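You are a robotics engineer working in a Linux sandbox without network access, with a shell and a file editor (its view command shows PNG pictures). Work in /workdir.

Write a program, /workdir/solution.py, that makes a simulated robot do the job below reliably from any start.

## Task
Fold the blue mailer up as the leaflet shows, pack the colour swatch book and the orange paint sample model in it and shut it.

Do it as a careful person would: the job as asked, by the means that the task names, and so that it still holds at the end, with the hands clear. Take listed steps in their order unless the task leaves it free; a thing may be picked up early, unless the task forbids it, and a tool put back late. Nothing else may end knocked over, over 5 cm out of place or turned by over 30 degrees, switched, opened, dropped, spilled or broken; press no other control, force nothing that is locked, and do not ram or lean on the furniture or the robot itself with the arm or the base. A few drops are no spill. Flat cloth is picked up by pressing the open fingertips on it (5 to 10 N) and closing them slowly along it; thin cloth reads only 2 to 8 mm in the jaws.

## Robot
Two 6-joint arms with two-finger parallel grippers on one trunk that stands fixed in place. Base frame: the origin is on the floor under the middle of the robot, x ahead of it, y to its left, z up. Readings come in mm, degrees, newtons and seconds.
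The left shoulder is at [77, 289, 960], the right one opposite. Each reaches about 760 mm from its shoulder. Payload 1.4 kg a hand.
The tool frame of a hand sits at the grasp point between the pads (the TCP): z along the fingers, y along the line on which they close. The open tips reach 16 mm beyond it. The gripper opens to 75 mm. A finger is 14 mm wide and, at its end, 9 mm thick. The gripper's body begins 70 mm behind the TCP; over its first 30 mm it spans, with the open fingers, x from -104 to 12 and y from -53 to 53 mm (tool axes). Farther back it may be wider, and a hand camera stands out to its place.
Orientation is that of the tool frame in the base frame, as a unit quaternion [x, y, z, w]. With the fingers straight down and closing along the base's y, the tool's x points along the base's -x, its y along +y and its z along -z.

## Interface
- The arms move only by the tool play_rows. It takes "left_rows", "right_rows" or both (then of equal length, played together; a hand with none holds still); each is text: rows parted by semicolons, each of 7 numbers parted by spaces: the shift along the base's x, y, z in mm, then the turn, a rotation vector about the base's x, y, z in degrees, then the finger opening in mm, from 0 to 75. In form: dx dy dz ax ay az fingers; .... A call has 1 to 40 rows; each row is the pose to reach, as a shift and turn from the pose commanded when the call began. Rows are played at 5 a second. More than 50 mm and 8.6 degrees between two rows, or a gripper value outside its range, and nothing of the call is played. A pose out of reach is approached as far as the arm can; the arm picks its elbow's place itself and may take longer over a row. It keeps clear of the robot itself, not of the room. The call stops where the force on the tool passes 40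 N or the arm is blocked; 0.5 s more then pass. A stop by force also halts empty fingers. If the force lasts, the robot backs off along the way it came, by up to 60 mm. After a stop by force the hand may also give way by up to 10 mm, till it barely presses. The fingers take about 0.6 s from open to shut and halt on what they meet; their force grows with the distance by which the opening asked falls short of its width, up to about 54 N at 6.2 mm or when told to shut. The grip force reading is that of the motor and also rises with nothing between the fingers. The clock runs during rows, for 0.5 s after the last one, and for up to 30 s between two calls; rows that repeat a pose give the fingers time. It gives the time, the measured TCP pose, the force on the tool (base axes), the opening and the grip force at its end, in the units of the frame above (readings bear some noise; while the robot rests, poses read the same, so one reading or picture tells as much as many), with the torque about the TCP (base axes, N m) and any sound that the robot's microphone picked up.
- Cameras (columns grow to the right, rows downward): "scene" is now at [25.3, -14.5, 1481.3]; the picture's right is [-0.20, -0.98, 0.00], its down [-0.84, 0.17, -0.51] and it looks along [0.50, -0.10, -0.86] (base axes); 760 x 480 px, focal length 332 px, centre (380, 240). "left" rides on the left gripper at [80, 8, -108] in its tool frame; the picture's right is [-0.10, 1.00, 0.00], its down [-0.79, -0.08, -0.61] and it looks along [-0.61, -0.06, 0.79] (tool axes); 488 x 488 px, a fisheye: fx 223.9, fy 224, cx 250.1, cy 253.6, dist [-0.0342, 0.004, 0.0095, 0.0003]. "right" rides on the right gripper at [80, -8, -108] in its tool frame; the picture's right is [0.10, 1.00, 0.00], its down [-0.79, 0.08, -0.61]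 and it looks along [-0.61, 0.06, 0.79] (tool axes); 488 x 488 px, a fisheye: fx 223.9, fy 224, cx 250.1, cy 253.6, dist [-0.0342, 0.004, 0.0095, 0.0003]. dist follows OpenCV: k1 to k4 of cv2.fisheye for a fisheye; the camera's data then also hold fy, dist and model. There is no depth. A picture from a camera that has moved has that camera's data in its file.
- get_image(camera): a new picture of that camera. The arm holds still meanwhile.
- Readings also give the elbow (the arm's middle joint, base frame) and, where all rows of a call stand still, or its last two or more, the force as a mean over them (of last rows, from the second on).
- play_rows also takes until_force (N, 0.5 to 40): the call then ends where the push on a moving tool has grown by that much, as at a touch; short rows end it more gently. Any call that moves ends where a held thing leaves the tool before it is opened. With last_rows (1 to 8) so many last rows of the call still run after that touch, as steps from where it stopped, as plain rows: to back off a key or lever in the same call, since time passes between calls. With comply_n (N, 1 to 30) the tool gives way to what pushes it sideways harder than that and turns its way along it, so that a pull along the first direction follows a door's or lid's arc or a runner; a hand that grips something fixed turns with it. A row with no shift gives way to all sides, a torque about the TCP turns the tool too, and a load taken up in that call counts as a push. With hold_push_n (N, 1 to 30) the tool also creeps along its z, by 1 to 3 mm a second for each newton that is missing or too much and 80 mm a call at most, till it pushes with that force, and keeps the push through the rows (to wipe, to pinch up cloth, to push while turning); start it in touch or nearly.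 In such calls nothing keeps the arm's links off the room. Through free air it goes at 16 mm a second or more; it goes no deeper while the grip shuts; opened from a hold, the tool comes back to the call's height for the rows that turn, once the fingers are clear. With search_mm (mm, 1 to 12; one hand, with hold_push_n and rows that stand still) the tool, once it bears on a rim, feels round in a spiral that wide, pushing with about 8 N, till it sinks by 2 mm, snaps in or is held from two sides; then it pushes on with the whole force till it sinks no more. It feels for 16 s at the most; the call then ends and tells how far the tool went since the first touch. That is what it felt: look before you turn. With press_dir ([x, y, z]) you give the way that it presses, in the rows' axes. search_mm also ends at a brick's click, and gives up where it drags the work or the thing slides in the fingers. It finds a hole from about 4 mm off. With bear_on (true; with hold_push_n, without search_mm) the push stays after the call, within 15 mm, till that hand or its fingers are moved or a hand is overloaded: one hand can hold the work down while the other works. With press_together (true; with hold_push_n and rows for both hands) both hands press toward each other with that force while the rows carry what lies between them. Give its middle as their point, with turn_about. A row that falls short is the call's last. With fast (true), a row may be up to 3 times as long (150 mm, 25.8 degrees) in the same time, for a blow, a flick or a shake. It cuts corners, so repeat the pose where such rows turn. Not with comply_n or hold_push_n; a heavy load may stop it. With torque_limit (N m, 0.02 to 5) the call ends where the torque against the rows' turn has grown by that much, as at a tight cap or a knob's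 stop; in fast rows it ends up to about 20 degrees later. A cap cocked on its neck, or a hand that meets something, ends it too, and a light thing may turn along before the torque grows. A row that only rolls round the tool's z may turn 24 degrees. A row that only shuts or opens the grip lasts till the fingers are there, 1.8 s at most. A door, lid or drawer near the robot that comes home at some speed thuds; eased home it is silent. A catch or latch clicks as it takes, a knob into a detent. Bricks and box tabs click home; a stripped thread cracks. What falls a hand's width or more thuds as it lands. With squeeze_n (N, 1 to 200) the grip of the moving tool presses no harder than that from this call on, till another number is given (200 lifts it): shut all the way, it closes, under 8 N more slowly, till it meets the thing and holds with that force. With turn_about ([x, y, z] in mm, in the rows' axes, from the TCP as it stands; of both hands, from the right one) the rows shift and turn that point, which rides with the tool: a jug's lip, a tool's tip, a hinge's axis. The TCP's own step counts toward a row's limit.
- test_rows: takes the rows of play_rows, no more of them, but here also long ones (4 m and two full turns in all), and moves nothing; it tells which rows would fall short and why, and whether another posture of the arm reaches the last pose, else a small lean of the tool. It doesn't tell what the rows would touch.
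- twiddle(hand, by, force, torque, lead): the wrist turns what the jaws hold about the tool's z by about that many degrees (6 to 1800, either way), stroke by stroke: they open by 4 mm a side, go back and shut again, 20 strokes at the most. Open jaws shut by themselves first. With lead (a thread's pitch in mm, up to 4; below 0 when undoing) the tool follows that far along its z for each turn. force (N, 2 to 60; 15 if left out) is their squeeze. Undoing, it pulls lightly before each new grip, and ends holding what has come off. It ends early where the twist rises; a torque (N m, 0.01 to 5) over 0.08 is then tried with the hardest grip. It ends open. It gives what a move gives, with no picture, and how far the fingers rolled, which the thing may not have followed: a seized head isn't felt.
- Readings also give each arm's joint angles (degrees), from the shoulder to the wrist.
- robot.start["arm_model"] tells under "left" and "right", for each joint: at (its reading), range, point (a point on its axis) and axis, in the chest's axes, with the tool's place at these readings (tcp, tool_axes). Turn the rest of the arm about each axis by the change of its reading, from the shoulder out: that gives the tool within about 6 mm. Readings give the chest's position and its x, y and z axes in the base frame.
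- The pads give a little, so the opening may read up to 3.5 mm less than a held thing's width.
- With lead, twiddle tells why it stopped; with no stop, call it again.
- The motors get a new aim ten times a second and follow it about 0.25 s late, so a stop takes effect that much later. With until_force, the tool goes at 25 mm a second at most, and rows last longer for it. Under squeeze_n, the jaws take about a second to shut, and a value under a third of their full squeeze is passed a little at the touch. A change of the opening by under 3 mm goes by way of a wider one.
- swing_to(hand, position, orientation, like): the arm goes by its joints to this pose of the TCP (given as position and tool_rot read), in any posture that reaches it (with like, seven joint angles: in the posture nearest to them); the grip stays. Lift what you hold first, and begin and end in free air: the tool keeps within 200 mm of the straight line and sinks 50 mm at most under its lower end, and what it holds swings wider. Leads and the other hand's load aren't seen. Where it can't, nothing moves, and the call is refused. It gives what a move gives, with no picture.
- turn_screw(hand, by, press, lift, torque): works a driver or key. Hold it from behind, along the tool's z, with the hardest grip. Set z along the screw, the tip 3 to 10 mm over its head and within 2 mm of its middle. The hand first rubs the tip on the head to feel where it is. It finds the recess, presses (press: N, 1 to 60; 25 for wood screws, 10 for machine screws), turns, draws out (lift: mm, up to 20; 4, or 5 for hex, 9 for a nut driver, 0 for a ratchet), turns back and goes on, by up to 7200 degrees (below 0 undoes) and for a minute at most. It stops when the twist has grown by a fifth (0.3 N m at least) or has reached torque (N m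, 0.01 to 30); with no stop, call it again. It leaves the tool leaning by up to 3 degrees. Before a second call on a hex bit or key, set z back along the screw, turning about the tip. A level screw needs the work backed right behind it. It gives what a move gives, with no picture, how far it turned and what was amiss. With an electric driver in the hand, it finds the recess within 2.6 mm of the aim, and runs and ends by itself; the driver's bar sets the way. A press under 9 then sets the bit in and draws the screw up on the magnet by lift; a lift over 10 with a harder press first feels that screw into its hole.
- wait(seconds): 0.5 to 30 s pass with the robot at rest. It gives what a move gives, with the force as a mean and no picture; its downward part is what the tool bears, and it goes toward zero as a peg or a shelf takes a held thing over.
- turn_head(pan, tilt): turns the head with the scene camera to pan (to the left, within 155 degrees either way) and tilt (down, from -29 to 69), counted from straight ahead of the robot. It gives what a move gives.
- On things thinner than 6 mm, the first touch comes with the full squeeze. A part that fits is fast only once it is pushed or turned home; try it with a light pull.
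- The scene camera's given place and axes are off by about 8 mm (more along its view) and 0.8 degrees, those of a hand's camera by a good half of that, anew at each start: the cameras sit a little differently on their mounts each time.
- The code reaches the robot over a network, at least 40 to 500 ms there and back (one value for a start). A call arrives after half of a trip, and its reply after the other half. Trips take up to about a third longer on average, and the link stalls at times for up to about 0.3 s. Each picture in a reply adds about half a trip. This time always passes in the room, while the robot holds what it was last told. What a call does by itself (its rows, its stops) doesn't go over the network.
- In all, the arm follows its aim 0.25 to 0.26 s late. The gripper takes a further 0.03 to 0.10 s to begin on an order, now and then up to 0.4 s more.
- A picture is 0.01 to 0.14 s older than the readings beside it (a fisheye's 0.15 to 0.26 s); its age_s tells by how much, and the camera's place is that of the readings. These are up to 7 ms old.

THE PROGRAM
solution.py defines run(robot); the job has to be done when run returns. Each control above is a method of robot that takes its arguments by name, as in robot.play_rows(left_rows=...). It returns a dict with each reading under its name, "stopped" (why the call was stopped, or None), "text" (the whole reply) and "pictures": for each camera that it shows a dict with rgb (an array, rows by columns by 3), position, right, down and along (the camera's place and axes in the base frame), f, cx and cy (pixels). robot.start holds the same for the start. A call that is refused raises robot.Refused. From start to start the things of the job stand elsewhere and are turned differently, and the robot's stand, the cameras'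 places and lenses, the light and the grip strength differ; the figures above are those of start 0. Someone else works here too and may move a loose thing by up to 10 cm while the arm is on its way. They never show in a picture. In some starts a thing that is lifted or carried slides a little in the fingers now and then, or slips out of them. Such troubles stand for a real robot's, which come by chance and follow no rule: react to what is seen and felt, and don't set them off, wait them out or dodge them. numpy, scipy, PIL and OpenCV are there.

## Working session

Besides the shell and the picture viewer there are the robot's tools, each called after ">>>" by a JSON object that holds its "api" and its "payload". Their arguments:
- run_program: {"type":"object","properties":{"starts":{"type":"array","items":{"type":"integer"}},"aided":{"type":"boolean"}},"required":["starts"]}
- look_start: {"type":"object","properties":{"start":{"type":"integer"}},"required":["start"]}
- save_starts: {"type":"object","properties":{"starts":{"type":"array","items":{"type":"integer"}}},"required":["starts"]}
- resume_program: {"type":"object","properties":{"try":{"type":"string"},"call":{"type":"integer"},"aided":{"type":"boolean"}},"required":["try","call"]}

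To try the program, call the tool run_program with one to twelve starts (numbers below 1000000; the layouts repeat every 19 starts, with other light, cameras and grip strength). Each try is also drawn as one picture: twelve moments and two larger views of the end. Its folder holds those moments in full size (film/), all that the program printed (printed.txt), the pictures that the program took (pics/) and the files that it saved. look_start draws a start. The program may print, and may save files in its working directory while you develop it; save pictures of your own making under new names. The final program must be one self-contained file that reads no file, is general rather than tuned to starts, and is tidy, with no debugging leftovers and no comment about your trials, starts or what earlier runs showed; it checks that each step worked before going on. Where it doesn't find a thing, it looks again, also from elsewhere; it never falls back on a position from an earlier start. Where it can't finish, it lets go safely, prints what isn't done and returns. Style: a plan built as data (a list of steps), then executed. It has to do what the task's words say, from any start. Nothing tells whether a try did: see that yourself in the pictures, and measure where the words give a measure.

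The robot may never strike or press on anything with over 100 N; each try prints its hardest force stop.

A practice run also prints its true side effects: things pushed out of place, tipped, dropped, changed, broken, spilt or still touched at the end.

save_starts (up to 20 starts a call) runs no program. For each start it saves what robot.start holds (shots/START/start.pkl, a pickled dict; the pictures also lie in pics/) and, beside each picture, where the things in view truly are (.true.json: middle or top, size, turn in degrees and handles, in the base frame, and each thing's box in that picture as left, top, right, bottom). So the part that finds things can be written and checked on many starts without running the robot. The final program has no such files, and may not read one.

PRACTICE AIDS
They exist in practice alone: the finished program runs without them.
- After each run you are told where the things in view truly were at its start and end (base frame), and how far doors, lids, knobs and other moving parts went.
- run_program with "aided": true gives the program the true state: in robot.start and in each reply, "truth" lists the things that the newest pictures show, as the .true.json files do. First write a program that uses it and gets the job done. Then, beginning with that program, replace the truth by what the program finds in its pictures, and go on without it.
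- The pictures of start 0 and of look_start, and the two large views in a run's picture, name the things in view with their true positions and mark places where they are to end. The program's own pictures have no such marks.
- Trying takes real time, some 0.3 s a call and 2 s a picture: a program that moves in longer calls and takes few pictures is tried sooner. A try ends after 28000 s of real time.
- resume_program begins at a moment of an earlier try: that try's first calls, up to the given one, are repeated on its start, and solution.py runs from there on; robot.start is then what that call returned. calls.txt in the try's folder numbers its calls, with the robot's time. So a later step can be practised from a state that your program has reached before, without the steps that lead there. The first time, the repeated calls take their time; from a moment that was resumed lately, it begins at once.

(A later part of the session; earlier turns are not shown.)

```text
truly, at the end (base frame, mm): blue mailer middle [441.0, 143.0, 741.0], turned -39.0 degrees; blue mailer inside top [444.0, 146.0, 743.0], turned -39.0 degrees; orange paint sample model middle [433.0, 143.0, 768.0], turned -39.0 degrees; blue mailer left wall top middle [375.0, 196.0, 802.0], turned to 92.5 degrees (shut 90.0, open 0.0); blue mailer left outer wall middle [373.0, 198.0, 772.0], turned to 89.6 degrees (shut 90.0, open 0.0); blue mailer left lid wing middle [382.0, 190.0, 781.0], turned to 92.5 degrees (shut 90.0, open 0.0); blue mailer left inner wall middle [378.0, 194.0, 773.0], turned to 86.8 degrees (shut 90.0, open 0.0); blue mailer left front ear middle [355.0, 172.0, 773.0], turned to 89.4 degrees (shut 90.0, open 0.0); blue mailer lid middle [441.0, 143.0, 804.0], turned to 87.4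 degrees (shut 90.0, open 0.0); blue mailer back wall middle [473.0, 182.0, 772.0], turned to 91.3 degrees (shut 90.0, open 0.0); blue mailer tuck flap middle [410.0, 104.0, 778.0], turned to 91.4 degrees (shut 90.0, open 0.0); blue mailer front wall middle [407.0, 100.0, 772.0], turned to 84.3 degrees (shut 90.0, open 0.0); blue mailer right lid wing middle [500.0, 94.0, 781.0], turned to 93.5 degrees (shut 90.0, open 0.0); blue mailer right wall top middle [507.0, 89.0, 803.0], turned to 82.7 degrees (shut 90.0, open 0.0); blue mailer right inner wall middle [504.0, 91.0, 774.0], turned to 96.6 degrees (shut 90.0, open 0.0); blue mailer right outer wall middle [510.0, 87.0, 772.0], turned to 89.6 degrees (shut 90.0, open 0.0)
truly, parts that move: blue mailer front wall turns from 90 (shut) to 0 (open) degrees: 0 at the start, 0 to 147.3 on the way, 84.3 at the end; blue mailer right front ear turns from 90 (shut) to 0 (open) degrees: -0 at the start, -25.3 to 140.4 on the way, 89.4 at the end; blue mailer left front ear turns from 90 (shut) to 0 (open) degrees: -0 at the start, -25.3 to 146.2 on the way, 89.4 at the end; blue mailer right outer wall turns from 90 (shut) to 0 (open) degrees: -0 at the start, -0 to 90.4 on the way, 89.6 at the end; blue mailer left outer wall turns from 90 (shut) to 0 (open) degrees: -0 at the start, -0 to 90.4 on the way, 89.6 at the end; blue mailer right wall top turns from 90 (shut) to 0 (open) degrees: -0 at the start, -0.1 to 98.1 on the way, 82.7 at the end; blue mailer left wall top turns from 90 (shut) to 0 (open) degrees: -0 at the start, -0 to 98.6 on the way, 92.5 at the end; blue mailer back wall turns from 90 (shut) to 0 (open) degrees: -0 at the start, -0.3 to 139.7 on the way, 91.3 at the end

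start 110: the program ran to its end; ended at 1633 s after 704 calls; force stops 0; side effects: none; picture: runs/042_start110/film.png
truly, at the start (base frame, mm): blue mailer middle [366.0, 271.0, 741.0], turned -47.0 degrees; colour swatch book middle [269.0, -11.0, 752.0], turned 104.0 degrees; blue mailer inside top [369.0, 274.0, 743.0], turned -47.0 degrees; orange paint sample model middle [342.0, 11.0, 753.0], turned 109.0 degrees; white sample tray middle [304.0, -1.0, 745.0], turned 106.0 degrees; blue mailer left outer wall middle [285.0, 358.0, 741.0], turned to -0.0 degrees (shut 90.0, open 0.0); blue mailer left wall top middle [262.0, 383.0, 741.0], turned to -0.0 degrees (shut 90.0, open 0.0); blue mailer left front ear middle [234.0, 295.0, 741.0], turned to -0.0 degrees (shut 90.0, open 0.0); blue mailer left inner wall middle [240.0, 407.0, 741.0], turned to -0.0 degrees (shut 90.0, open 0.0); blue mailer left back ear middle [352.0, 404.0, 741.0], turned to 0.0 degrees (shut 90.0, open 0.0); blue mailer front wall middle [306.0, 215.0, 741.0], turned to 0.0 degrees (shut 90.0, open 0.0); blue mailer back wall middle [426.0, 327.0, 741.0], turned to -0.0 degrees (shut 90.0, open 0.0); blue mailer right front ear middle [380.0, 137.0, 741.0], turned to -0.0 degrees (shut 90.0, open 0.0); blue mailer left lid wing middle [418.0, 454.0, 741.0], turned to 0.0 degrees (shut 90.0, open 0.0); blue mailer lid middle [485.0, 381.0, 741.0], turned to -0.0 degrees (shut 90.0, open 0.0); blue mailer right wall top middle [470.0, 158.0, 741.0], turned to -0.0 degrees (shut 90.0, open 0.0)
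truly, at the end (base frame, mm): blue mailer middle [398.0, 186.0, 741.0], turned -16.0 degrees; blue mailer left wall top middle [316.0, 209.0, 803.0], turned to 86.4 degrees (shut 90.0, open 0.0); blue mailer left lid wing middle [325.0, 203.0, 791.0], turned to 94.5 degrees (shut 90.0, open 0.0); blue mailer left outer wall middle [313.0, 210.0, 772.0], turned to 89.5 degrees (shut 90.0, open 0.0); blue mailer left inner wall middle [320.0, 208.0, 773.0], turned to 92.9 degrees (shut 90.0, open 0.0); blue mailer back wall middle [412.0, 235.0, 772.0], turned to 91.3 degrees (shut 90.0, open 0.0); blue mailer lid middle [398.0, 187.0, 813.0], turned to 77.1 degrees (shut 90.0, open 0.0); blue mailer left front ear middle [307.0, 179.0, 773.0], turned to 89.4 degrees (shut 90.0, open 0.0); blue mailer tuck flap middle [384.0, 139.0, 796.0], turned to 97.9 degrees (shut 90.0, open 0.0); blue mailer front wall middle [383.0, 134.0, 772.0], turned to 84.7 degrees (shut 90.0, open 0.0); blue mailer right wall top middle [480.0, 162.0, 802.0], turned to 91.0 degrees (shut 90.0, open 0.0); blue mailer right inner wall middle [476.0, 163.0, 773.0], turned to 88.3 degrees (shut 90.0, open 0.0); blue mailer right outer wall middle [483.0, 161.0, 772.0], turned to 89.5 degrees (shut 90.0, open 0.0); white sample tray middle [321.0, 0.0, 745.0], turned 107.0 degrees
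truly, parts that move: blue mailer left outer wall turns from 90 (shut) to 0 (open) degrees: -0 at the start, -0 to 90.4 on the way, 89.5 at the end; blue mailer left wall top turns from 90 (shut) to 0 (open) degrees: -0 at the start, -0 to 98.5 on the way, 86.4 at the end; blue mailer left front ear turns from 90 (shut) to 0 (open) degrees: -0 at the start, -27.8 to 142.4 on the way, 89.4 at the end; blue mailer left inner wall turns from 90 (shut) to 0 (open) degrees: -0 at the start, -0.1 to 111.3 on the way, 92.9 at the end; blue mailer left back ear turns from 90 (shut) to 0 (open) degrees: 0 at the start, -1 to 147.8 on the way, 89.5 at the end; blue mailer front wall turns from 90 (shut) to 0 (open) degrees: 0 at the start, 0 to 148.2 on the way, 84.7 at the end; blue mailer back wall turns from 90 (shut) to 0 (open) degrees: -0 at the start, -0.1 to 137.8 on the way, 91.3 at the end; blue mailer right front ear turns from 90 (shut) to 0 (open) degrees: -0 at the start, -27.8 to 143.3 on the way, 89.4 at the end

start 111: the program ran to its end; ended at 1300 s after 583 calls; force stops 0; side effects: none; picture: runs/042_start111/film.png
truly, at the start (base frame, mm): blue mailer middle [379.0, 108.0, 741.0], turned -80.0 degrees; colour swatch book middle [533.0, -203.0, 752.0], turned 93.0 degrees; blue mailer inside top [383.0, 108.0, 743.0], turned -80.0 degrees; orange paint sample model middle [609.0, -196.0, 753.0], turned 98.0 degrees; blue mailer front wall middle [299.0, 93.0, 741.0], turned to 0.0 degrees (shut 90.0, open 0.0); blue mailer right front ear middle [319.0, -12.0, 741.0], turned to -0.0 degrees (shut 90.0, open 0.0); blue mailer left front ear middle [281.0, 199.0, 741.0], turned to -0.0 degrees (shut 90.0, open 0.0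); blue mailer right outer wall middle [400.0, -10.0, 741.0], turned to -0.0 degrees (shut 90.0, open 0.0); blue mailer left outer wall middle [358.0, 225.0, 741.0], turned to -0.0 degrees (shut 90.0, open 0.0); blue mailer right wall top middle [406.0, -43.0, 741.0], turned to -0.0 degrees (shut 90.0, open 0.0); blue mailer left wall top middle [353.0, 258.0, 741.0], turned to -0.0 degrees (shut 90.0, open 0.0); blue mailer back wall middle [460.0, 122.0, 741.0], turned to -0.0 degrees (shut 90.0, open 0.0); blue mailer right inner wall middle [412.0, -75.0, 741.0], turned to -0.0 degrees (shut 90.0, open 0.0); blue mailer left inner wall middle [347.0, 290.0, 741.0], turned to -0.0 degrees (shut 90.0, open 0.0); blue mailer right back ear middle [477.0, 16.0, 741.0], turned to 0.0 degrees (shut 90.0, open 0.0); blue mailer left back ear middle [440.0, 227.0, 741.0], turned to 0.0 degrees (shut 90.0, open 0.0)
truly, at the end (base frame, mm): blue mailer middle [407.0, 23.0, 741.0], turned -141.0 degrees; orange paint sample model middle [410.0, 19.0, 768.0], turned 42.0 degrees; blue mailer tuck flap middle [376.0, 62.0, 780.0], turned to 92.7 degrees (shut 90.0, open 0.0); blue mailer front wall middle [373.0, 65.0, 772.0], turned to 85.5 degrees (shut 90.0, open 0.0); blue mailer left wall top middle [473.0, 76.0, 803.0], turned to 89.2 degrees (shut 90.0, open 0.0); blue mailer right wall top middle [340.0, -30.0, 803.0], turned to 84.7 degrees (shut 90.0, open 0.0); blue mailer left lid wing middle [465.0, 71.0, 783.0], turned to 94.1 degrees (shut 90.0, open 0.0); blue mailer left outer wall middle [476.0, 78.0, 772.0], turned to 89.5 degrees (shut 90.0, open 0.0); blue mailer left inner wall middle [470.0, 74.0, 773.0], turned to 90.1 degrees (shut 90.0, open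 0.0); blue mailer right outer wall middle [338.0, -32.0, 772.0], turned to 89.6 degrees (shut 90.0, open 0.0); blue mailer lid middle [407.0, 23.0, 805.0], turned to 86.0 degrees (shut 90.0, open 0.0); blue mailer right lid wing middle [346.0, -24.0, 783.0], turned to 89.4 degrees (shut 90.0, open 0.0); blue mailer right inner wall middle [343.0, -28.0, 773.0], turned to 94.6 degrees (shut 90.0, open 0.0); white sample tray middle [585.0, -197.0, 745.0], turned 97.0 degrees
truly, parts that move: blue mailer front wall turns from 90 (shut) to 0 (open) degrees: 0 at the start, 0 to 146.6 on the way, 85.5 at the end; blue mailer right front ear turns from 90 (shut) to 0 (open) degrees: -0 at the start, -23.4 to 143.7 on the way, 89.4 at the end; blue mailer left front ear turns from 90 (shut) to 0 (open) degrees: -0 at the start, -23.4 to 144.3 on the way, 89.4 at the end; blue mailer right outer wall turns from 90 (shut) to 0 (open) degrees: -0 at the start, -0 to 90.4 on the way, 89.6 at the end; blue mailer left outer wall turns from 90 (shut) to 0 (open) degrees: -0 at the start, -0 to 90.4 on the way, 89.5 at the end; blue mailer right wall top turns from 90 (shut) to 0 (open) degrees: -0 at the start, -0.1 to 98.3 on the way, 84.7 at the end; blue mailer left wall top turns from 90 (shut) to 0 (open) degrees: -0 at the start, -0.1 to 98.1 on the way, 89.2 at the end; blue mailer back wall turns from 90 (shut) to 0 (open) degrees: -0 at the start, -0.5 to 140.2 on the way, 91.3 at the end

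start 113: the program ran to its end; ended at 1138 s after 541 calls; force stops 0; side effects: none; picture: runs/042_start113/film.png
truly, at the start (base frame, mm): blue mailer middle [461.0, 132.0, 741.0], turned -63.0 degrees; colour swatch book middle [522.0, -256.0, 752.0], turned -155.0 degrees; blue mailer inside top [465.0, 134.0, 743.0], turned -63.0 degrees; orange paint sample model middle [487.0, -188.0, 753.0], turned -150.0 degrees; blue mailer left front ear middle [340.0, 191.0, 741.0], turned to -0.0 degrees (shut 90.0, open 0.0); blue mailer front wall middle [388.0, 95.0, 741.0], turned to 0.0 degrees (shut 90.0, open 0.0); blue mailer left outer wall middle [406.0, 238.0, 741.0], turned to -0.0 degrees (shut 90.0, open 0.0); blue mailer left wall top middle [391.0, 268.0, 741.0], turned to -0.0 degrees (shut 90.0, open 0.0); blue mailer left inner wall middle [376.0, 297.0, 741.0], turned to -0.0 degrees (shut 90.0, open 0.0); blue mailer left back ear middle [483.0, 264.0, 741.0], turned to 0.0 degrees (shut 90.0, open 0.0); blue mailer right front ear middle [439.0, 0.0, 741.0], turned to -0.0 degrees (shut 90.0, open 0.0); blue mailer back wall middle [534.0, 170.0, 741.0], turned to -0.0 degrees (shut 90.0, open 0.0); blue mailer right outer wall middle [516.0, 26.0, 741.0], turned to -0.0 degrees (shut 90.0, open 0.0); blue mailer right wall top middle [531.0, -4.0, 741.0], turned to -0.0 degrees (shut 90.0, open 0.0); blue mailer left lid wing middle [560.0, 295.0, 741.0], turned to 0.0 degrees (shut 90.0, open 0.0); blue mailer right back ear middle [582.0, 73.0, 741.0], turned to 0.0 degrees (shut 90.0, open 0.0)
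truly, at the end (base frame, mm): blue mailer middle [423.0, 57.0, 741.0], turned -42.0 degrees; colour swatch book middle [424.0, 44.0, 751.0], turned 139.0 degrees; blue mailer inside top [426.0, 60.0, 743.0], turned -42.0 degrees; orange paint sample model middle [429.0, 45.0, 768.0], turned 131.0 degrees; blue mailer left wall top middle [360.0, 114.0, 803.0], turned to 83.0 degrees (shut 90.0, open 0.0); blue mailer left outer wall middle [357.0, 116.0, 772.0], turned to 89.6 degrees (shut 90.0, open 0.0); blue mailer left lid wing middle [364.0, 106.0, 789.0], turned to 89.8 degrees (shut 90.0, open 0.0); blue mailer left inner wall middle [363.0, 112.0, 774.0], turned to 96.2 degrees (shut 90.0, open 0.0); blue mailer left front ear middle [338.0, 90.0, 773.0], turned to 89.4 degrees (shut 90.0, open 0.0); white sample tray middle [505.0, -223.0, 745.0], turned -153.0 degrees; blue mailer back wall middle [457.0, 95.0, 772.0], turned to 91.3 degrees (shut 90.0, open 0.0); blue mailer lid middle [424.0, 58.0, 811.0], turned to 79.0 degrees (shut 90.0, open 0.0); blue mailer tuck flap middle [390.0, 20.0, 792.0], turned to 96.7 degrees (shut 90.0, open 0.0); blue mailer front wall middle [387.0, 16.0, 772.0], turned to 83.9 degrees (shut 90.0, open 0.0)
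truly, parts that move: blue mailer left front ear turns from 90 (shut) to 0 (open) degrees: -0 at the start, -22.4 to 145.5 on the way, 89.4 at the end; blue mailer front wall turns from 90 (shut) to 0 (open) degrees: 0 at the start, 0 to 146.3 on the way, 83.9 at the end; blue mailer left outer wall turns from 90 (shut) to 0 (open) degrees: -0 at the start, -0 to 91 on the way, 89.6 at the end; blue mailer left wall top turns from 90 (shut) to 0 (open) degrees: -0 at the start, -0.1 to 98.9 on the way, 83 at the end; blue mailer left inner wall turns from 90 (shut) to 0 (open) degrees: -0 at the start, -0.1 to 103.6 on the way, 96.2 at the end; blue mailer left back ear turns from 90 (shut) to 0 (open) degrees: 0 at the start, -1.2 to 150 on the way, 89.5 at the end; blue mailer right front ear turns from 90 (shut) to 0 (open) degrees: -0 at the start, -22.4 to 142.8 on the way, 89.4 at the end; blue mailer back wall turns from 90 (shut) to 0 (open) degrees: -0 at the start, -0.1 to 140.2 on the way, 91.3 at the end
```

```bash
cd /workdir; ./tb 042; for s in 95 97 98 99 100 102 103 104 109 110 111 113; do echo "$s: $(grep -E 'END' runs/042_start$s/log.txt | cut -c1-220) $(grep -c FALLBACK runs/042_start$s/log.txt)"; done
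```

```text
# 100: lid: lid does not come down;
# 102: 
# 103: lid: mailer is not where it should be;4 lid: mailer is not to be found;GAVE UP lid;
# 104: paint sample: mailer is not where it should be;lid: lid does not come down;GAVE UP lid;
# 109: 61 STOP stopped in row 3 (left hand): force on tool passed its limit at 40 ;
# 110: 2 back wall upright: a pose is out of right arm's reach;back wall upright: right arm fell short in row 18 (row 18: arm would meet robot's body; ;right back ear: a pose is out of right arm's reach;lid: lid does not come down;GAVE UP lid;
# 111: right back ear: left hand missed lid panel;lid: lid does not come down;
# 113: lid: lid does not come down;
# 95: 
# 97: 33 STOP stopped in row 14 (left hand): force on tool passed its limit at 40;front wall: stopped in row 14 (left hand): force on tool passed its limit at 40 N (readi;68 STOP stopped in row 15 (left hand): force on tool passed its limit at 40;front wall: stopped in row 15 (left hand): force on tool passed its limit at 40 N (readi;83 STOP stopped in row 15 (left hand): force on tool passed its limit at 40;front wall: stopped in row 15 (left hand): force on tool passed its limit at 40 N (readi;
# 98: paint sample: mailer is not where it should be;5 right wing: there is no place at which hands reach work;GAVE UP right wing;
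# 99: 
95: 496 END err[11 1 y-1] | F=85 B=91 lid=88 fl=91 lfe=89 lbe=90 lo=90 lt=86 li=94 lw=91 rfe=89 rbe=89 ro=90 rt=88 ri=92 rw=90 col[-5 -2 10 y0 t0] ora[4 -1 27 y175 t0] 0
97: 603 END err[-0 9 y1] | F=85 B=91 lid=90 fl=90 lfe=89 lbe=90 lo=90 lt=87 li=92 lw=90 rfe=89 rbe=89 ro=90 rt=82 ri=97 rw=90 col[-6 -1 10 y-178 t0] ora[3 4 27 y-179 t0] 1
98: 446 END err[-1 6 y-0] | F=86 B=87 lid=-3 lfe=89 lbe=89 lo=90 lt=86 li=93 rfe=89 rbe=89 ro=90 rt=87 ri=92 col[6 -3 10 y179 t0] ora[1 -3 27 y1 t0] 0
99: 517 END err[-4 -1 y1] | F=86 B=91 lid=90 fl=90 lfe=89 lbe=89 lo=90 lt=91 li=88 lw=90 rfe=89 rbe=90 ro=90 rt=83 ri=96 rw=91 col[3 -10 10 y178 t0] ora[5 -7 27 y179 t0] 0
100: 546 END err[2 3 y1] | F=84 B=91 lid=75 fl=98 lfe=89 lbe=89 lo=90 lt=80 li=99 lw=92 rfe=89 rbe=90 ro=90 rt=82 ri=98 rw=93 col[-8 -5 10 y-2 t0] ora[-1 10 27 y2 t0] 3
102: 513 END err[-8 -3 y1] | F=86 B=91 lid=89 fl=90 lfe=89 lbe=89 lo=90 lt=83 li=97 lw=90 rfe=89 rbe=90 ro=90 rt=88 ri=91 rw=93 col[-1 -1 10 y0 t0] ora[-8 -2 27 y7 t0] 1
103: 587 END err[0 2 y7] z52 t90 | F=87 B=90 lid=3 fl=72 lfe=89 lbe=89 lo=90 lt=81 li=98 lw=91 rfe=89 rbe=90 ro=90 rt=93 ri=86 rw=92 col[-7 32 37 y5 t84] ora[1 50 12 y-178 t171] 2
104: 584 END err[-1 6 y0] | F=83 B=91 lid=73 fl=98 lfe=89 lbe=90 lo=90 lt=84 li=96 lw=89 rfe=89 rbe=89 ro=90 rt=85 ri=94 rw=94 col[1 13 10 y-179 t0] ora[1 15 27 y-178 t0] 1
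109: 526 END err[8 -5 y-1] | F=84 B=91 lid=87 fl=91 lfe=89 lbe=90 lo=90 lt=92 li=87 lw=92 rfe=89 rbe=89 ro=90 rt=83 ri=97 rw=94 col[-2 -3 10 y0 t0] ora[-6 -5 27 y0 t0] 3
110: 703 END err[-4 8 y1] | F=85 B=91 lid=77 fl=98 lfe=89 lbe=90 lo=90 lt=86 li=93 lw=94 rfe=89 rbe=89 ro=90 rt=91 ri=88 rw=93 col[13 6 10 y179 t0] ora[-3 14 27 y178 t0] 5
111: 582 END err[8 4 y-1] | F=86 B=91 lid=86 fl=93 lfe=89 lbe=89 lo=90 lt=89 li=90 lw=94 rfe=89 rbe=90 ro=90 rt=85 ri=95 rw=89 col[0 5 10 y1 t0] ora[0 5 27 y-177 t0] 2
113: 540 END err[13 0 y-1] | F=84 B=91 lid=79 fl=97 lfe=89 lbe=90 lo=90 lt=83 li=96 lw=90 rfe=89 rbe=89 ro=90 rt=90 ri=90 rw=92 col[9 -9 10 y-179 t0] ora[12 -5 27 y173 t0] 1
```

```bash
cd /workdir && set -f; ./lg 042 100,103 '== left wing'
```

```text
# 042_start100
439 == left wing err[1 4 y0] | 
448 pinch r[26 55 188] F[0 0 0] op2 | 
450 flap held r[24 27 166] F[0 -1 5] op2 err[-6 8 y2] | lid=8 fl=78
454 -- flap err[-3 3 y1] | lid=1 fl=44
456 == flap | 
474 ridge r[-2 42 150] F[0 0 4] op35 err[-2 3 y-1] | lid=4 fl=111
476 arc 11 r[-4 30 138] F[-1 1 4] op36 err[-4 1 y-1] | lid=8 fl=122
477 arc 19 r[-4 17 130] F[1 1 4] op39 err[-4 1 y-1] | B=91 fl=125
478 arc 28 r[-3 12 124] F[4 1 2] op41 err[-4 1 y-1] | lid=13
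479 arc 36 r[-3 2 116] F[6 2 3] op45 err[-4 1 y-1] | lid=22
480 backstop l[-3 -61 3] F[0 -7 14] op0 err[-4 1 y-2] | fl=128
484 FALLBACK
484 looked 12 r[-1 19 111] F[-2 0 2] op45 err[0 -1 y2] | lid=6 fl=135
485 arc 19 r[7 12 111] F[2 1 -1] op40 err[5 -20 y-1] z3 t3 | lid=-1 fl=139
486 arc 27 r[8 6 113] F[-3 -1 0] op42 err[5 -29 y-2] z5 t5 | 
487 arc 35 r[2 -2 113] F[6 3 0] op42 err[1 -25 y0] z1 t1 | lid=2 fl=135
489 arc 43 r[-2 -9 111] F[2 1 -1] op42 err[-3 -29 y0] | lid=7
490 arc 50 r[-2 -15 107] F[3 2 0] op42 err[-3 -29 y0] | lid=16
491 arc 58 r[-2 -17 93] F[6 3 1] op42 err[-3 -29 y0] | lid=23
492 arc 66 r[-2 -16 83] F[-3 -1 3] op43 err[-3 -29 y0] | lid=29 fl=132
494 FALLBACK
494 looked 28 r[1 12 83] F[-2 -1 3] op43 err[0 -1 y3] | 
TROUBLE ['shut:704', 'tuck:684']
lid: the lid does not come down
494 BEFORE err[0 -1 y3] | F=84 B=91 lid=28 fl=130 lfe=89 lbe=89 lo=90 lt=80 li=99 lw=92 rfe=89 rbe=90 ro=90 rt=82 ri=98 rw=93
502 AFTER | F=84 B=91 lid=10 fl=78 lfe=89 lbe=89 lo=90 lt=80 li=99 lw=92 rfe=89 rbe=90 ro=90 rt=82 ri=98 rw=93 at 425 113 -146 site 238 694 483 -264
505 look left 0.61 [-6 3 0]
517 ridge r[-2 19 140] F[-3 -1 3] op37 err[-1 5 y-1] | lid=13 fl=111
519 arc 19 r[-2 14 131] F[0 -1 2] op39 err[-1 3 y0] | fl=118
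520 arc 28 r[-1 7 123] F[1 1 3] op42 err[-1 3 y0] | lid=20
521 arc 36 r[-1 1 115] F[7 1 2] op42 err[-1 3 y0] | lid=28 fl=123
522 backstop l[-2 -60 3] F[0 -2 12] op0 err[-1 3 y0] | 
525 looked 27 r[-3 2 115] F[2 1 3] op42 err[-2 3 y1] | 
526 arc 35 r[-3 1 115] F[2 2 2] op42 err[-2 3 y1] | 
527 arc 43 r[-3 -5 109] F[2 1 4] op42 err[-2 3 y1] | lid=33
528 arc 51 r[-2 -12 103] F[-4 -1 3] op42 err[-2 3 y1] | lid=41
529 arc 58 r[-2 -17 93] F[4 1 4] op42 err[-2 3 y1] | lid=50
530 arc 66 r[-2 -21 79] F[-6 -4 4] op42 err[-2 3 y1] | lid=64
532 FALLBACK
532 looked 76 r[-11 -26 85] F[-6 -4 4] op42 err[-9 -1 y0] | fl=120
533 arc 69 r[-3 -22 76] F[-3 -2 4] op45 err[-2 4 y1] | lid=72
534 turned r[-1 -26 82] F[-2 0 8] op46 err[-2 4 y1] | lid=76 fl=100
536 opened r[1 -39 70] F[3 2 3] op75 err[0 12 y0] | lid=92 fl=88
539 shut r[2 -38 68] F[0 0 10] op75 err[0 12 y0] | 
542 -- lid err[0 12 y0] | lid=75 fl=98
543 == lid err[2 3 y1] | 
546 END err[2 3 y1] | F=84 B=91 lid=75 fl=98 lfe=89 lbe=89 lo=90 lt=80 li=99 lw=92 rfe=89 rbe=90 ro=90 rt=82 ri=98 rw=93 col[-8 -5 10 y-2 t0] ora[-1 10 27 y2 t0]
t 1115.7 {}
marks survey:1 front wall:17 back wall:58 back wall upright:92 lback ear:102 lfront ear:125 louter wall:156 linner wall:175 rback ear:216 rfront ear:247 router wall:269 r
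# 042_start103
466 == left wing err[2 -1 y0] | 
474 look right 0.83 [2 0 0] rt~84/93 ri~95/86
475 pinch r[25 57 190] F[0 0 0] op2 err[2 -4 y1] | 
477 flap held r[25 27 166] F[0 -1 5] op2 err[-2 1 y2] | lid=4 fl=83
481 look right 0.76 [-2 0 -8] rt~84/93 ri~95/86
481 -- flap err[-4 -1 y3] | lid=1 fl=46
483 look scene 0.86 [0] rt~84/93 ri~95/86
483 == flap | 
486 look left 0.72 [-2 -4 -3] rt~84/93 ri~95/86
493 look right 0.87 [2 -5 6] rt~84/93 ri~95/86
501 ridge r[-2 41 148] F[-1 -1 4] op35 err[-1 3 y0] | lid=4 fl=116
502 look right 0.71 [0 -4 -1] rt~84/93 ri~95/86
503 arc 11 r[-5 29 136] F[-2 -1 4] op37 | fl=127
504 arc 19 r[-5 19 134] F[-3 0 4] op38 | lid=8
505 arc 28 r[-4 8 125] F[1 1 3] op40 | B=91 lid=13
506 arc 36 r[-4 0 118] F[-2 1 5] op40 | lid=20 fl=131
507 backstop l[1 -61 3] F[0 -4 12] op0 | fl=135
510 look right 0.69 [1 8 1] rt~84/93
510 looked 19 r[-2 11 115] F[0 2 4] op42 err[4 2 y1] | 
511 arc 27 r[1 4 118] F[0 0 2] op42 err[6 -13 y1] | lid=11
512 arc 35 r[1 -2 115] F[0 0 2] op42 err[6 -14 y1] | lid=16
513 arc 43 r[0 -4 110] F[1 2 3] op42 err[6 -14 y1] | 
514 arc 50 r[-1 -7 102] F[-2 0 4] op42 err[5 -18 y0] | 
515 arc 58 r[-1 -11 96] F[4 3 5] op42 err[5 -18 y0] | lid=24
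516 arc 66 r[-1 -17 81] F[-1 1 5] op44 err[6 -28 y-2] | lid=29
518 FALLBACK
518 looked 67 r[-6 5 81] F[-1 1 5] op44 err[1 -5 y3] | 
519 arc 69 r[-3 -15 80] F[3 5 4] op46 err[3 -26 y-1] | fl=128
521 turned r[-4 -14 88] F[3 4 14] op46 err[3 -35 y-1] | lid=-2
523 opened r[-7 -52 92] F[6 4 16] op75 err[6 -54 y7] | lid=7 fl=93
526 shut r[-7 -49 89] F[2 0 16] op75 err[6 -55 y7] | 
530 -- lid err[0 2 y7] z52 t90 | lid=4 fl=79
lid: the mailer is not where it should be
532 BEFORE err[0 2 y7] z52 t90 | F=87 B=90 lid=4 fl=79 lfe=89 lbe=89 lo=90 lt=81 li=98 lw=91 rfe=89 rbe=90 ro=90 rt=93 ri=86 rw=92
lid: the mailer is not to be found
545 BEFORE err[0 2 y7] z52 t90 | F=87 B=90 lid=3 fl=72 lfe=89 lbe=89 lo=90 lt=81 li=98 lw=91 rfe=89 rbe=90 ro=90 rt=93 ri=86 rw=92
lid: the mailer is not to be found
558 BEFORE err[0 2 y7] z52 t90 | F=87 B=90 lid=3 fl=72 lfe=89 lbe=89 lo=90 lt=81 li=98 lw=91 rfe=89 rbe=90 ro=90 rt=93 ri=86 rw=92
lid: the mailer is not to be found
571 BEFORE err[0 2 y7] z52 t90 | F=87 B=90 lid=3 fl=72 lfe=89 lbe=89 lo=90 lt=81 li=98 lw=91 rfe=89 rbe=90 ro=90 rt=93 ri=86 rw=92
lid: the mailer is not to be found
584 == lid err[0 2 y7] z52 t90 | 
GAVE UP lid
587 END err[0 2 y7] z52 t90 | F=87 B=90 lid=3 fl=72 lfe=89 lbe=89 lo=90 lt=81 li=98 lw=91 rfe=89 rbe=90 ro=90 rt=93 ri=86 rw=92 col[-7 32 37 y5 t84] ora[1 50 12 y-178 t17
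t 1055.0 {'fold_ear:445 settle:187': 3}
marks survey:1 front wall:17 back wall:57 back wall upright:91 lback ear:101 lfront ear:124 louter wall:154 linner wall:173 rback ear:210 rfront ear:242 router wall:281 r
00:33
```

```bash
cd /workdir && set -f; ./lg 042 95,97,99,102,109 '== flap' | grep -v -E '^marks|^t |look (left|right|scene)' | cut -c1-110
```

```text
# 042_start95
446 == flap err[13 1 y-1] | 
464 ridge l[0 42 148] F[-1 -2 4] op35 err[12 5 y-1] | fl=119
466 arc 10 l[4 31 135] F[1 1 3] op36 err[12 3 y-1] | lid=7 fl=128
467 arc 19 l[4 20 130] F[2 2 2] op38 err[12 3 y-1] | B=91
468 arc 27 l[3 14 123] F[-1 1 3] op42 err[12 3 y-1] | lid=11
469 arc 36 l[4 4 117] F[1 3 4] op42 err[12 3 y-1] | lid=20
470 backstop r[-1 -60 2] F[0 -2 10] op0 err[12 3 y-1] | 
473 looked 20 l[1 10 119] F[1 3 4] op42 err[9 4 y-1] | 
474 arc 28 l[2 2 121] F[-2 0 3] op42 err[10 -6 y-2] | 
475 arc 35 l[2 -4 115] F[3 2 4] op42 err[10 -6 y-2] | lid=27
476 arc 43 l[2 -9 107] F[1 0 5] op42 err[10 -6 y-2] | lid=34 fl=132
477 arc 51 l[2 -13 98] F[1 -1 5] op42 err[10 -6 y-2] | lid=42
478 arc 58 l[2 -17 91] F[1 -1 5] op42 err[10 -6 y-2] | lid=50
479 arc 66 l[2 -18 82] F[1 0 4] op46 err[9 -6 y-2] | lid=55
480 looked 51 l[3 -9 80] F[1 0 4] op46 err[11 3 y-2] | 
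481 arc 57 l[1 -13 86] F[0 0 3] op42 err[9 -2 y-1] | lid=52 fl=134
482 arc 63 l[0 -18 83] F[0 1 4] op42 err[7 -6 y-1] | 
483 arc 69 l[0 -19 78] F[1 -1 4] op49 err[8 -5 y-1] | lid=57 fl=129
484 turned l[5 -20 91] F[-2 -1 9] op46 err[12 -7 y-1] | lid=53 fl=126
486 opened l[3 -42 67] F[-2 1 8] op75 err[11 -13 y-1] | lid=91 fl=88
489 shut l[2 -41 66] F[1 1 9] op75 err[11 -13 y-1] | 
492 -- lid err[10 -13 y-1] | lid=88 fl=91
493 == lid err[11 1 y-1] | 
496 END err[11 1 y-1] | F=85 B=91 lid=88 fl=91 lfe=89 lbe=90 lo=90 lt=86 li=94 lw=91 rfe=89 rbe=89 ro=90 rt=88
# 042_start97
551 == flap err[0 8 y1] | 
568 ridge l[0 41 151] F[0 0 5] op35 err[-2 12 y1] | fl=112
570 arc 10 l[4 34 132] F[0 1 2] op36 err[0 10 y1] | fl=134
571 arc 18 l[3 20 129] F[-3 0 0] op38 err[0 9 y1] | B=91 lid=7 fl=130
572 arc 27 l[3 12 125] F[-2 0 1] op41 err[-1 10 y1] | lid=13 fl=127
573 arc 36 l[3 2 117] F[-2 1 2] op41 err[-1 10 y1] | lid=23
574 backstop r[-2 -61 3] F[1 -5 13] op0 err[-1 10 y2] | 
577 looked 19 l[1 8 114] F[0 0 2] op42 err[-2 7 y1] | fl=130
578 arc 27 l[0 5 118] F[-2 -1 2] op42 err[-3 -1 y2] | lid=18
579 arc 35 l[0 -1 114] F[3 3 3] op42 err[-3 -1 y2] | lid=24
580 arc 43 l[0 -7 108] F[1 1 4] op42 err[-3 -1 y2] | lid=32
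581 arc 50 l[1 -13 99] F[0 1 4] op42 err[-3 -1 y2] | lid=40
582 arc 58 l[0 -17 90] F[1 -1 5] op42 err[-3 -1 y2] | lid=49
583 arc 66 l[1 -19 82] F[-1 -1 5] op44 err[-2 0 y2] | lid=55
584 looked 50 l[3 -12 82] F[-1 -1 5] op44 err[0 8 y0] | 
586 arc 56 l[5 -13 87] F[1 0 3] op40 err[1 6 y0] | 
587 arc 63 l[1 -20 83] F[0 1 3] op40 err[-3 0 y0] | 
588 arc 69 l[1 -19 79] F[-2 -2 6] op43 err[-3 0 y0] | lid=59
589 turned l[3 -21 91] F[-1 0 12] op46 | lid=55 fl=122
591 opened l[2 -39 66] F[-1 3 10] op75 err[-3 0 y0] | lid=91 fl=89
594 shut l[0 -39 64] F[0 0 10] op75 err[-3 0 y0] | 
598 -- lid err[-3 0 y0] | 
600 == lid err[0 9 y1] | 
603 END err[0 9 y1] | F=85 B=91 lid=90 fl=90 lfe=89 lbe=90 lo=90 lt=87 li=92 lw=90 rfe=89 rbe=89 ro=90 rt=82 r
# 042_start99
467 == flap err[-7 -1 y1] | 
484 ridge r[-1 40 150] F[2 -1 5] op35 err[-6 -2 y0] | lid=5 fl=112
486 arc 10 r[-5 29 139] F[1 1 4] op36 err[-6 -4 y1] | fl=122
487 arc 18 r[-4 18 133] F[-2 -1 4] op39 err[-6 -4 y1] | B=90 lid=9
488 arc 27 r[-4 10 124] F[1 0 5] op42 err[-6 -4 y1] | lid=12 fl=127
489 arc 36 r[-4 0 117] F[4 2 4] op42 err[-6 -4 y1] | lid=23
490 backstop l[1 -60 2] F[0 -3 12] op0 err[-6 -4 y1] | 
493 looked 22 r[-4 6 117] F[1 1 3] op42 err[-5 -1 y1] | 
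494 arc 31 r[-3 4 117] F[3 1 4] op42 err[-5 -1 y1] | lid=26 fl=124
495 arc 40 r[-3 -3 111] F[1 2 2] op42 err[-4 -2 y1] | lid=33
496 arc 49 r[-3 -11 102] F[5 2 3] op42 err[-4 -2 y1] | lid=43
497 arc 57 r[-2 -17 94] F[-4 1 3] op42 err[-4 -2 y1] | lid=52
498 arc 66 r[0 -23 80] F[-2 -1 4] op43 err[-3 -3 y1] | lid=65
499 looked 54 r[-3 -20 78] F[-2 -1 4] op43 err[-6 0 y1] | 
501 arc 61 r[-3 -21 78] F[-6 -2 3] op42 err[-5 1 y1] | lid=68 fl=117
502 arc 69 r[1 -20 75] F[-1 0 2] op45 err[-3 4 y1] | fl=114
503 turned r[9 -27 65] F[-2 0 4] op45 err[5 3 y1] | lid=91 fl=88
505 opened r[8 -40 69] F[6 1 1] op75 err[5 9 y2] | 
508 shut r[4 -45 64] F[1 0 11] op75 err[1 6 y2] | 
512 -- lid err[1 6 y2] | 
514 == lid err[-4 -1 y1] | 
517 END err[-4 -1 y1] | F=86 B=91 lid=90 fl=90 lfe=89 lbe=89 lo=90 lt=91 li=88 lw=90 rfe=89 rbe=90 ro=90 rt=83
# 042_start102
464 == flap err[-8 -4 y1] | 
482 ridge r[-3 36 146] F[-1 -1 4] op35 err[-8 -3 y1] | fl=122
484 arc 10 r[-4 27 137] F[-2 0 4] op36 err[-9 -5 y1] | lid=6 fl=128
485 arc 19 r[-3 22 133] F[1 1 4] op38 err[-9 -6 y1] | 
486 arc 27 r[-3 12 122] F[5 2 3] op42 err[-9 -6 y1] | lid=10 fl=133
487 arc 36 r[-2 3 118] F[1 2 3] op42 err[-9 -6 y1] z1 t1 | lid=18
488 backstop l[1 -60 4] F[-1 -4 13] op0 err[-9 -6 y1] | 
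491 looked 18 r[-3 9 116] F[1 2 4] op42 err[-8 -3 y1] | 
492 arc 26 r[-3 5 119] F[3 2 2] op42 err[-7 -12 y2] | fl=131
493 arc 34 r[-2 -2 117] F[-5 0 3] op42 err[-6 -15 y1] | lid=21
494 arc 42 r[-2 -8 111] F[5 1 3] op42 err[-6 -15 y1] | lid=29
495 arc 50 r[-2 -14 104] F[1 0 4] op42 err[-6 -15 y1] | lid=37
496 arc 58 r[-1 -18 95] F[5 1 4] op42 err[-6 -15 y1] | lid=46
497 arc 66 r[-1 -21 83] F[6 1 6] op42 err[-6 -15 y1] | lid=58
498 looked 52 r[-4 -12 81] F[6 1 6] op42 err[-9 -8 y2] | 
499 arc 60 r[-4 -15 82] F[-4 -1 4] op42 err[-8 -9 y2] | 
500 arc 69 r[-2 -17 78] F[4 2 4] op45 err[-7 -9 y2] | lid=61
501 turned r[-2 -18 92] F[-1 1 11] op46 err[-7 -9 y2] | lid=55 fl=123
503 opened r[-3 -48 68] F[1 2 7] op75 err[-7 -17 y2] | lid=91 fl=92
506 shut r[-2 -45 66] F[-2 -1 10] op75 err[-7 -17 y2] | 
509 -- lid err[-7 -17 y2] | 
510 == lid err[-8 -3 y1] | 
513 END err[-8 -3 y1] | F=86 B=91 lid=89 fl=90 lfe=89 lbe=89 lo=90 lt=83 li=97 lw=90 rfe=89 rbe=90 ro=90 rt=88
# 042_start109
478 == flap err[9 -4 y-1] | 
495 ridge l[0 37 148] F[-1 0 4] op35 err[8 0 y-1] | lid=4 fl=114
497 arc 9 l[2 27 135] F[1 1 2] op36 err[9 -3 y-1] | fl=125
498 arc 18 l[3 19 128] F[2 3 4] op38 err[9 -3 y-1] | lid=9 fl=129
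499 arc 27 l[2 12 123] F[-2 1 2] op45 err[10 -3 y-1] | fl=126
500 arc 36 l[2 3 114] F[-1 1 4] op42 err[9 -3 y-1] | lid=22 fl=129
501 backstop r[0 -59 4] F[1 -5 13] op0 err[9 -3 y-1] | 
505 FALLBACK
505 looked 27 l[2 2 115] F[0 2 5] op42 err[8 -7 y-1] | 
506 arc 35 l[2 2 115] F[-4 0 4] op42 err[8 -7 y-1] | 
507 arc 42 l[3 -6 108] F[-2 0 6] op42 err[8 -7 y-1] | lid=32
508 arc 50 l[2 -14 98] F[3 0 6] op42 err[8 -7 y-1] | lid=43
509 arc 58 l[2 -18 88] F[-1 0 6] op42 err[8 -7 y-1] | lid=53
510 arc 66 l[2 -21 77] F[-1 -1 6] op43 err[8 -6 y-1] | lid=64 fl=125
512 FALLBACK
512 looked 63 l[4 -20 77] F[-1 -1 6] op43 err[10 -4 y-1] | 
513 arc 69 l[4 -20 74] F[1 -2 5] op45 err[10 -3 y-1] | lid=66
514 turned l[4 -23 84] F[-1 -2 12] op46 err[10 -3 y-1] | fl=109
516 opened l[0 -37 66] F[-2 3 7] op75 err[5 1 y-1] | lid=91 fl=88
519 shut l[-1 -40 65] F[0 0 9] op75 err[5 -1 y-1] | 
522 -- lid err[5 -1 y-1] | lid=87 fl=91
523 == lid err[8 -5 y-1] | 
526 END err[8 -5 y-1] | F=84 B=91 lid=87 fl=91 lfe=89 lbe=90 lo=90 lt=92 li=87 lw=92 rfe=89 rbe=89 ro=90 rt=83
00:34
```

```bash
cd /workdir && set -f; ./lg 042 104,111,113 '== flap' | grep -v -E '^marks|^t |look (left|right|scene)|BEFORE' | cut -c1-100
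```

```text
# 042_start104
470 == flap err[-1 8 y1] | 
487 ridge l[1 43 150] F[0 -2 5] op35 err[-2 8 y2] | fl=114
489 arc 11 l[3 30 135] F[3 3 5] op35 err[-1 5 y1] | lid=8 fl=128
490 arc 19 l[3 18 130] F[3 0 2] op39 err[-2 4 y1] | B=91
491 arc 28 l[3 12 122] F[2 4 4] op40 err[-2 4 y1] | lid=13
492 arc 36 l[3 4 114] F[1 3 3] op40 err[-2 4 y1] | lid=22 fl=133
493 backstop r[-2 -61 2] F[0 -4 12] op0 err[-2 4 y1] | 
496 looked 22 l[2 10 112] F[0 1 2] op42 err[-1 3 y0] | 
497 arc 31 l[-5 -3 113] F[-1 -1 2] op39 err[-5 -41 y1] z4 t4 | lid=-1 fl=138
498 arc 39 l[-5 -15 103] F[1 1 1] op42 err[-5 -41 y0] | lid=3 fl=136
499 arc 48 l[-2 -13 98] F[1 0 1] op42 err[-4 -37 y1] | lid=9
500 arc 57 l[0 -14 95] F[0 1 2] op42 err[-4 -36 y1] | lid=16 fl=140
501 arc 66 l[4 -16 82] F[0 2 3] op37 err[-1 -49 y2] | lid=19 fl=151
503 FALLBACK
503 looked 31 l[8 38 85] F[0 2 3] op37 err[0 7 y1] | fl=140
TROUBLE ['shut:704', 'tuck:684']
lid: the lid does not come down
509 AFTER err[0 7 y1] | F=83 B=91 lid=7 fl=83 lfe=89 lbe=90 lo=90 lt=83 li=96 lw=89 rfe=89 rbe=89 ro
524 ridge l[1 23 139] F[-1 0 1] op36 err[-1 8 y2] | fl=116
526 arc 14 l[2 19 132] F[-1 0 0] op36 err[-1 6 y1] | lid=10 fl=122
527 arc 22 l[2 15 127] F[2 1 3] op40 err[-1 6 y2] | 
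528 arc 29 l[2 9 119] F[0 1 2] op42 err[-1 6 y2] | lid=18 fl=125
529 arc 36 l[3 2 114] F[0 2 2] op42 err[-1 6 y2] | lid=24
530 backstop r[-1 -59 2] F[1 -2 10] op0 err[-1 6 y2] | 
533 looked 27 l[2 5 117] F[1 1 3] op42 err[-1 8 y2] | 
534 arc 35 l[2 3 116] F[1 3 6] op42 err[-1 7 y2] | 
535 arc 43 l[2 -7 107] F[2 1 4] op42 err[-1 7 y2] | lid=38 fl=121
536 arc 50 l[2 -13 99] F[0 0 4] op42 err[-1 7 y2] | lid=46
537 arc 58 l[2 -18 89] F[-1 1 5] op42 err[-1 7 y2] | lid=55
538 arc 66 l[2 -21 77] F[1 -1 3] op43 err[-1 7 y2] | lid=66 fl=118
539 looked 54 l[2 -22 75] F[1 -1 3] op43 err[-1 8 y1] | 
540 arc 62 l[1 -20 75] F[2 0 2] op42 err[-2 7 y1] | 
541 arc 69 l[0 -18 76] F[-1 0 4] op43 err[-2 7 y0] | fl=123
542 turned l[-1 -24 81] F[-1 1 6] op46 err[-3 5 y0] | lid=70 fl=106
544 opened l[-2 -42 67] F[2 1 3] op75 err[-5 3 y1] | lid=89 fl=90
547 shut l[-5 -44 63] F[2 0 8] op75 err[-6 1 y1] | lid=91
550 -- lid err[-6 1 y1] | lid=72 fl=99
557 shut l[-2 -44 64] F[2 0 8] op75 err[-4 4 y1] | lid=91 fl=88
560 -- lid err[-4 4 y1] | lid=73 fl=98
567 shut l[-2 -44 63] F[2 0 9] op75 err[-3 4 y1] | lid=91 fl=88
570 -- lid err[-3 4 y1] | lid=73 fl=98
577 shut l[-2 -43 63] F[0 0 8] op75 err[-2 6 y0] | lid=91 fl=88
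580 -- lid err[-2 6 y0] | lid=73 fl=98
581 == lid err[-1 6 y0] | 
GAVE UP lid
584 END err[-1 6 y0] | F=83 B=91 lid=73 fl=98 lfe=89 lbe=90 lo=90 lt=84 li=96 lw=89 rfe=89 rbe=89 ro
# 042_start111
498 == flap err[7 0 y-1] | 
516 ridge r[-3 42 148] F[4 -2 3] op35 err[7 2 y-1] | fl=120
518 arc 11 r[-3 30 134] F[0 0 4] op39 err[8 1 y-1] | lid=6 fl=129
519 arc 19 r[-2 19 128] F[1 0 2] op39 err[8 1 y-1] | B=91
520 arc 28 r[-2 13 125] F[2 2 4] op41 err[8 1 y-1] | lid=11
521 arc 36 r[-3 2 116] F[2 3 2] op41 err[8 1 y-1] | lid=22 fl=132
522 backstop l[-1 -61 4] F[-2 -12 20] op0 err[8 1 y-2] | lid=25
525 looked 23 r[-1 11 112] F[1 0 3] op42 err[10 1 y-1] | lid=19 fl=136
526 arc 31 r[1 1 115] F[-1 1 2] op42 err[11 -14 y-1] | lid=15
527 arc 40 r[1 -6 111] F[3 0 3] op42 err[12 -14 y-1] | lid=20
528 arc 49 r[0 -8 106] F[2 2 4] op42 err[11 -15 y-1] | 
529 arc 57 r[-2 -9 97] F[-1 1 5] op42 err[11 -15 y-1] | lid=26 fl=134
530 arc 66 r[-3 -15 82] F[5 3 6] op42 err[11 -25 y-3] | lid=30
532 FALLBACK
532 looked 36 r[-7 15 84] F[5 3 6] op42 err[9 0 y0] | 
TROUBLE ['shut:704', 'tuck:684']
lid: the lid does not come down
538 AFTER err[7 3 y-1] | F=86 B=91 lid=13 fl=80 lfe=89 lbe=89 lo=90 lt=89 li=90 lw=94 rfe=89 rbe=90 
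553 ridge r[-3 16 137] F[0 0 2] op37 err[8 8 y-2] | lid=18 fl=113
555 arc 20 r[-3 11 130] F[-1 -1 3] op40 err[7 5 y-2] | fl=117
556 arc 28 r[-2 7 121] F[-1 0 3] op42 err[7 5 y-2] | lid=21 fl=124
557 arc 36 r[-2 -1 116] F[-2 -1 2] op42 err[7 5 y-2] | lid=28
558 backstop l[0 -61 4] F[-1 -6 15] op0 err[7 5 y-2] | 
561 looked 25 r[-2 1 115] F[1 0 3] op42 err[7 5 y-1] | 
562 arc 33 r[-2 2 116] F[1 0 4] op42 err[7 5 y-1] | 
563 arc 42 r[-2 -5 110] F[2 1 4] op42 err[7 5 y-1] | lid=34
564 arc 50 r[-2 -12 102] F[0 1 4] op42 err[7 5 y-1] | lid=43
565 arc 58 r[-2 -17 92] F[2 0 6] op42 err[7 5 y-1] | lid=53
566 arc 66 r[-1 -24 78] F[2 1 4] op46 err[7 5 y-1] | lid=66 fl=117
568 FALLBACK
568 looked 71 r[-4 -24 82] F[2 1 4] op46 err[8 3 y-2] | fl=125
569 arc 69 r[-3 -23 76] F[-4 -3 4] op45 err[8 3 y-2] | lid=73 fl=120
570 turned r[-3 -24 87] F[3 -2 11] op46 err[8 3 y-2] | fl=107
572 opened r[-4 -38 72] F[-1 1 8] op75 err[8 7 y-1] | lid=91 fl=90
575 shut r[-3 -38 70] F[0 1 10] op75 err[8 7 y-1] | 
578 -- lid err[8 7 y-1] | lid=86
579 == lid err[8 4 y-1] | 
582 END err[8 4 y-1] | F=86 B=91 lid=86 fl=93 lfe=89 lbe=89 lo=90 lt=89 li=90 lw=94 rfe=89 rbe=90 ro
# 042_start113
458 == flap err[14 2 y-2] | 
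475 ridge l[0 43 153] F[-1 -1 5] op35 err[13 6 y-1] | fl=106
477 arc 10 l[4 28 134] F[0 0 3] op36 err[14 2 y-2] | lid=7 fl=129
478 arc 18 l[4 22 130] F[-1 0 1] op38 err[14 2 y-2] | 
479 arc 27 l[3 12 123] F[2 3 3] op41 err[14 2 y-2] | B=91 lid=12
480 arc 36 l[3 3 114] F[1 3 3] op41 err[13 1 y-1] | lid=21 fl=133
481 backstop r[-1 -61 5] F[1 -6 14] op0 err[13 1 y-1] | 
484 looked 21 l[1 10 112] F[0 1 4] op42 err[12 3 y-1] | 
485 arc 30 l[0 -3 116] F[0 2 3] op42 err[11 -16 y-2] | lid=15
486 arc 39 l[0 -7 110] F[2 0 4] op41 err[11 -16 y-2] | lid=21 fl=136
487 arc 48 l[1 -6 103] F[1 1 3] op42 err[11 -16 y-2] | 
488 arc 57 l[2 -11 97] F[0 1 5] op42 err[11 -17 y-2] | lid=25
489 arc 66 l[2 -15 87] F[1 3 6] op46 err[11 -18 y-1] | lid=31 fl=126
491 FALLBACK
491 looked 43 l[4 4 88] F[0 3 6] op46 err[12 2 y0] | 
TROUBLE ['shut:704', 'tuck:684']
lid: the lid does not come down
497 AFTER err[13 -1 y-1] | F=84 B=91 lid=15 fl=81 lfe=89 lbe=90 lo=90 lt=83 li=96 lw=90 rfe=89 rbe=8
512 ridge l[1 17 135] F[3 0 4] op38 err[13 7 y-1] | lid=19 fl=111
514 arc 28 l[4 6 118] F[2 0 3] op42 err[13 4 y-1] | lid=23 fl=124
515 arc 36 l[4 0 112] F[2 1 2] op42 err[14 3 y-1] | lid=30 fl=127
516 backstop r[0 -59 4] F[1 -5 14] op0 err[14 3 y-1] | 
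519 looked 27 l[3 3 114] F[2 1 3] op42 err[11 3 y-2] | 
520 arc 35 l[3 2 113] F[-1 1 1] op42 err[10 3 y-1] | 
521 arc 43 l[3 -4 108] F[1 1 3] op42 err[10 3 y-1] | lid=36
522 arc 50 l[3 -11 100] F[0 0 4] op42 err[10 2 y-1] | lid=44
523 arc 58 l[2 -16 91] F[1 0 4] op42 err[10 2 y-1] | lid=52
524 arc 66 l[0 -20 79] F[1 0 2] op43 err[9 1 y-1] | lid=63
525 looked 59 l[2 -16 79] F[1 0 2] op43 err[11 5 y-1] | 
526 arc 64 l[2 -17 79] F[2 1 4] op42 err[10 4 y-1] | 
527 arc 69 l[2 -19 76] F[2 -1 4] op45 err[10 4 y-1] | lid=66 fl=121
528 turned l[1 -28 77] F[-3 0 5] op46 err[9 0 y-1] | lid=79 fl=96
530 opened l[-4 -42 70] F[1 2 4] op75 err[4 2 y-1] | lid=90 fl=89
533 shut l[-4 -43 66] F[-1 1 10] op75 err[4 2 y-1] | 
536 -- lid err[4 2 y-1] | lid=79 fl=97
537 == lid err[13 0 y-1] | 
540 END err[13 0 y-1] | F=84 B=91 lid=79 fl=97 lfe=89 lbe=90 lo=90 lt=83 li=96 lw=90 rfe=89 rbe=89 r
00:34
```

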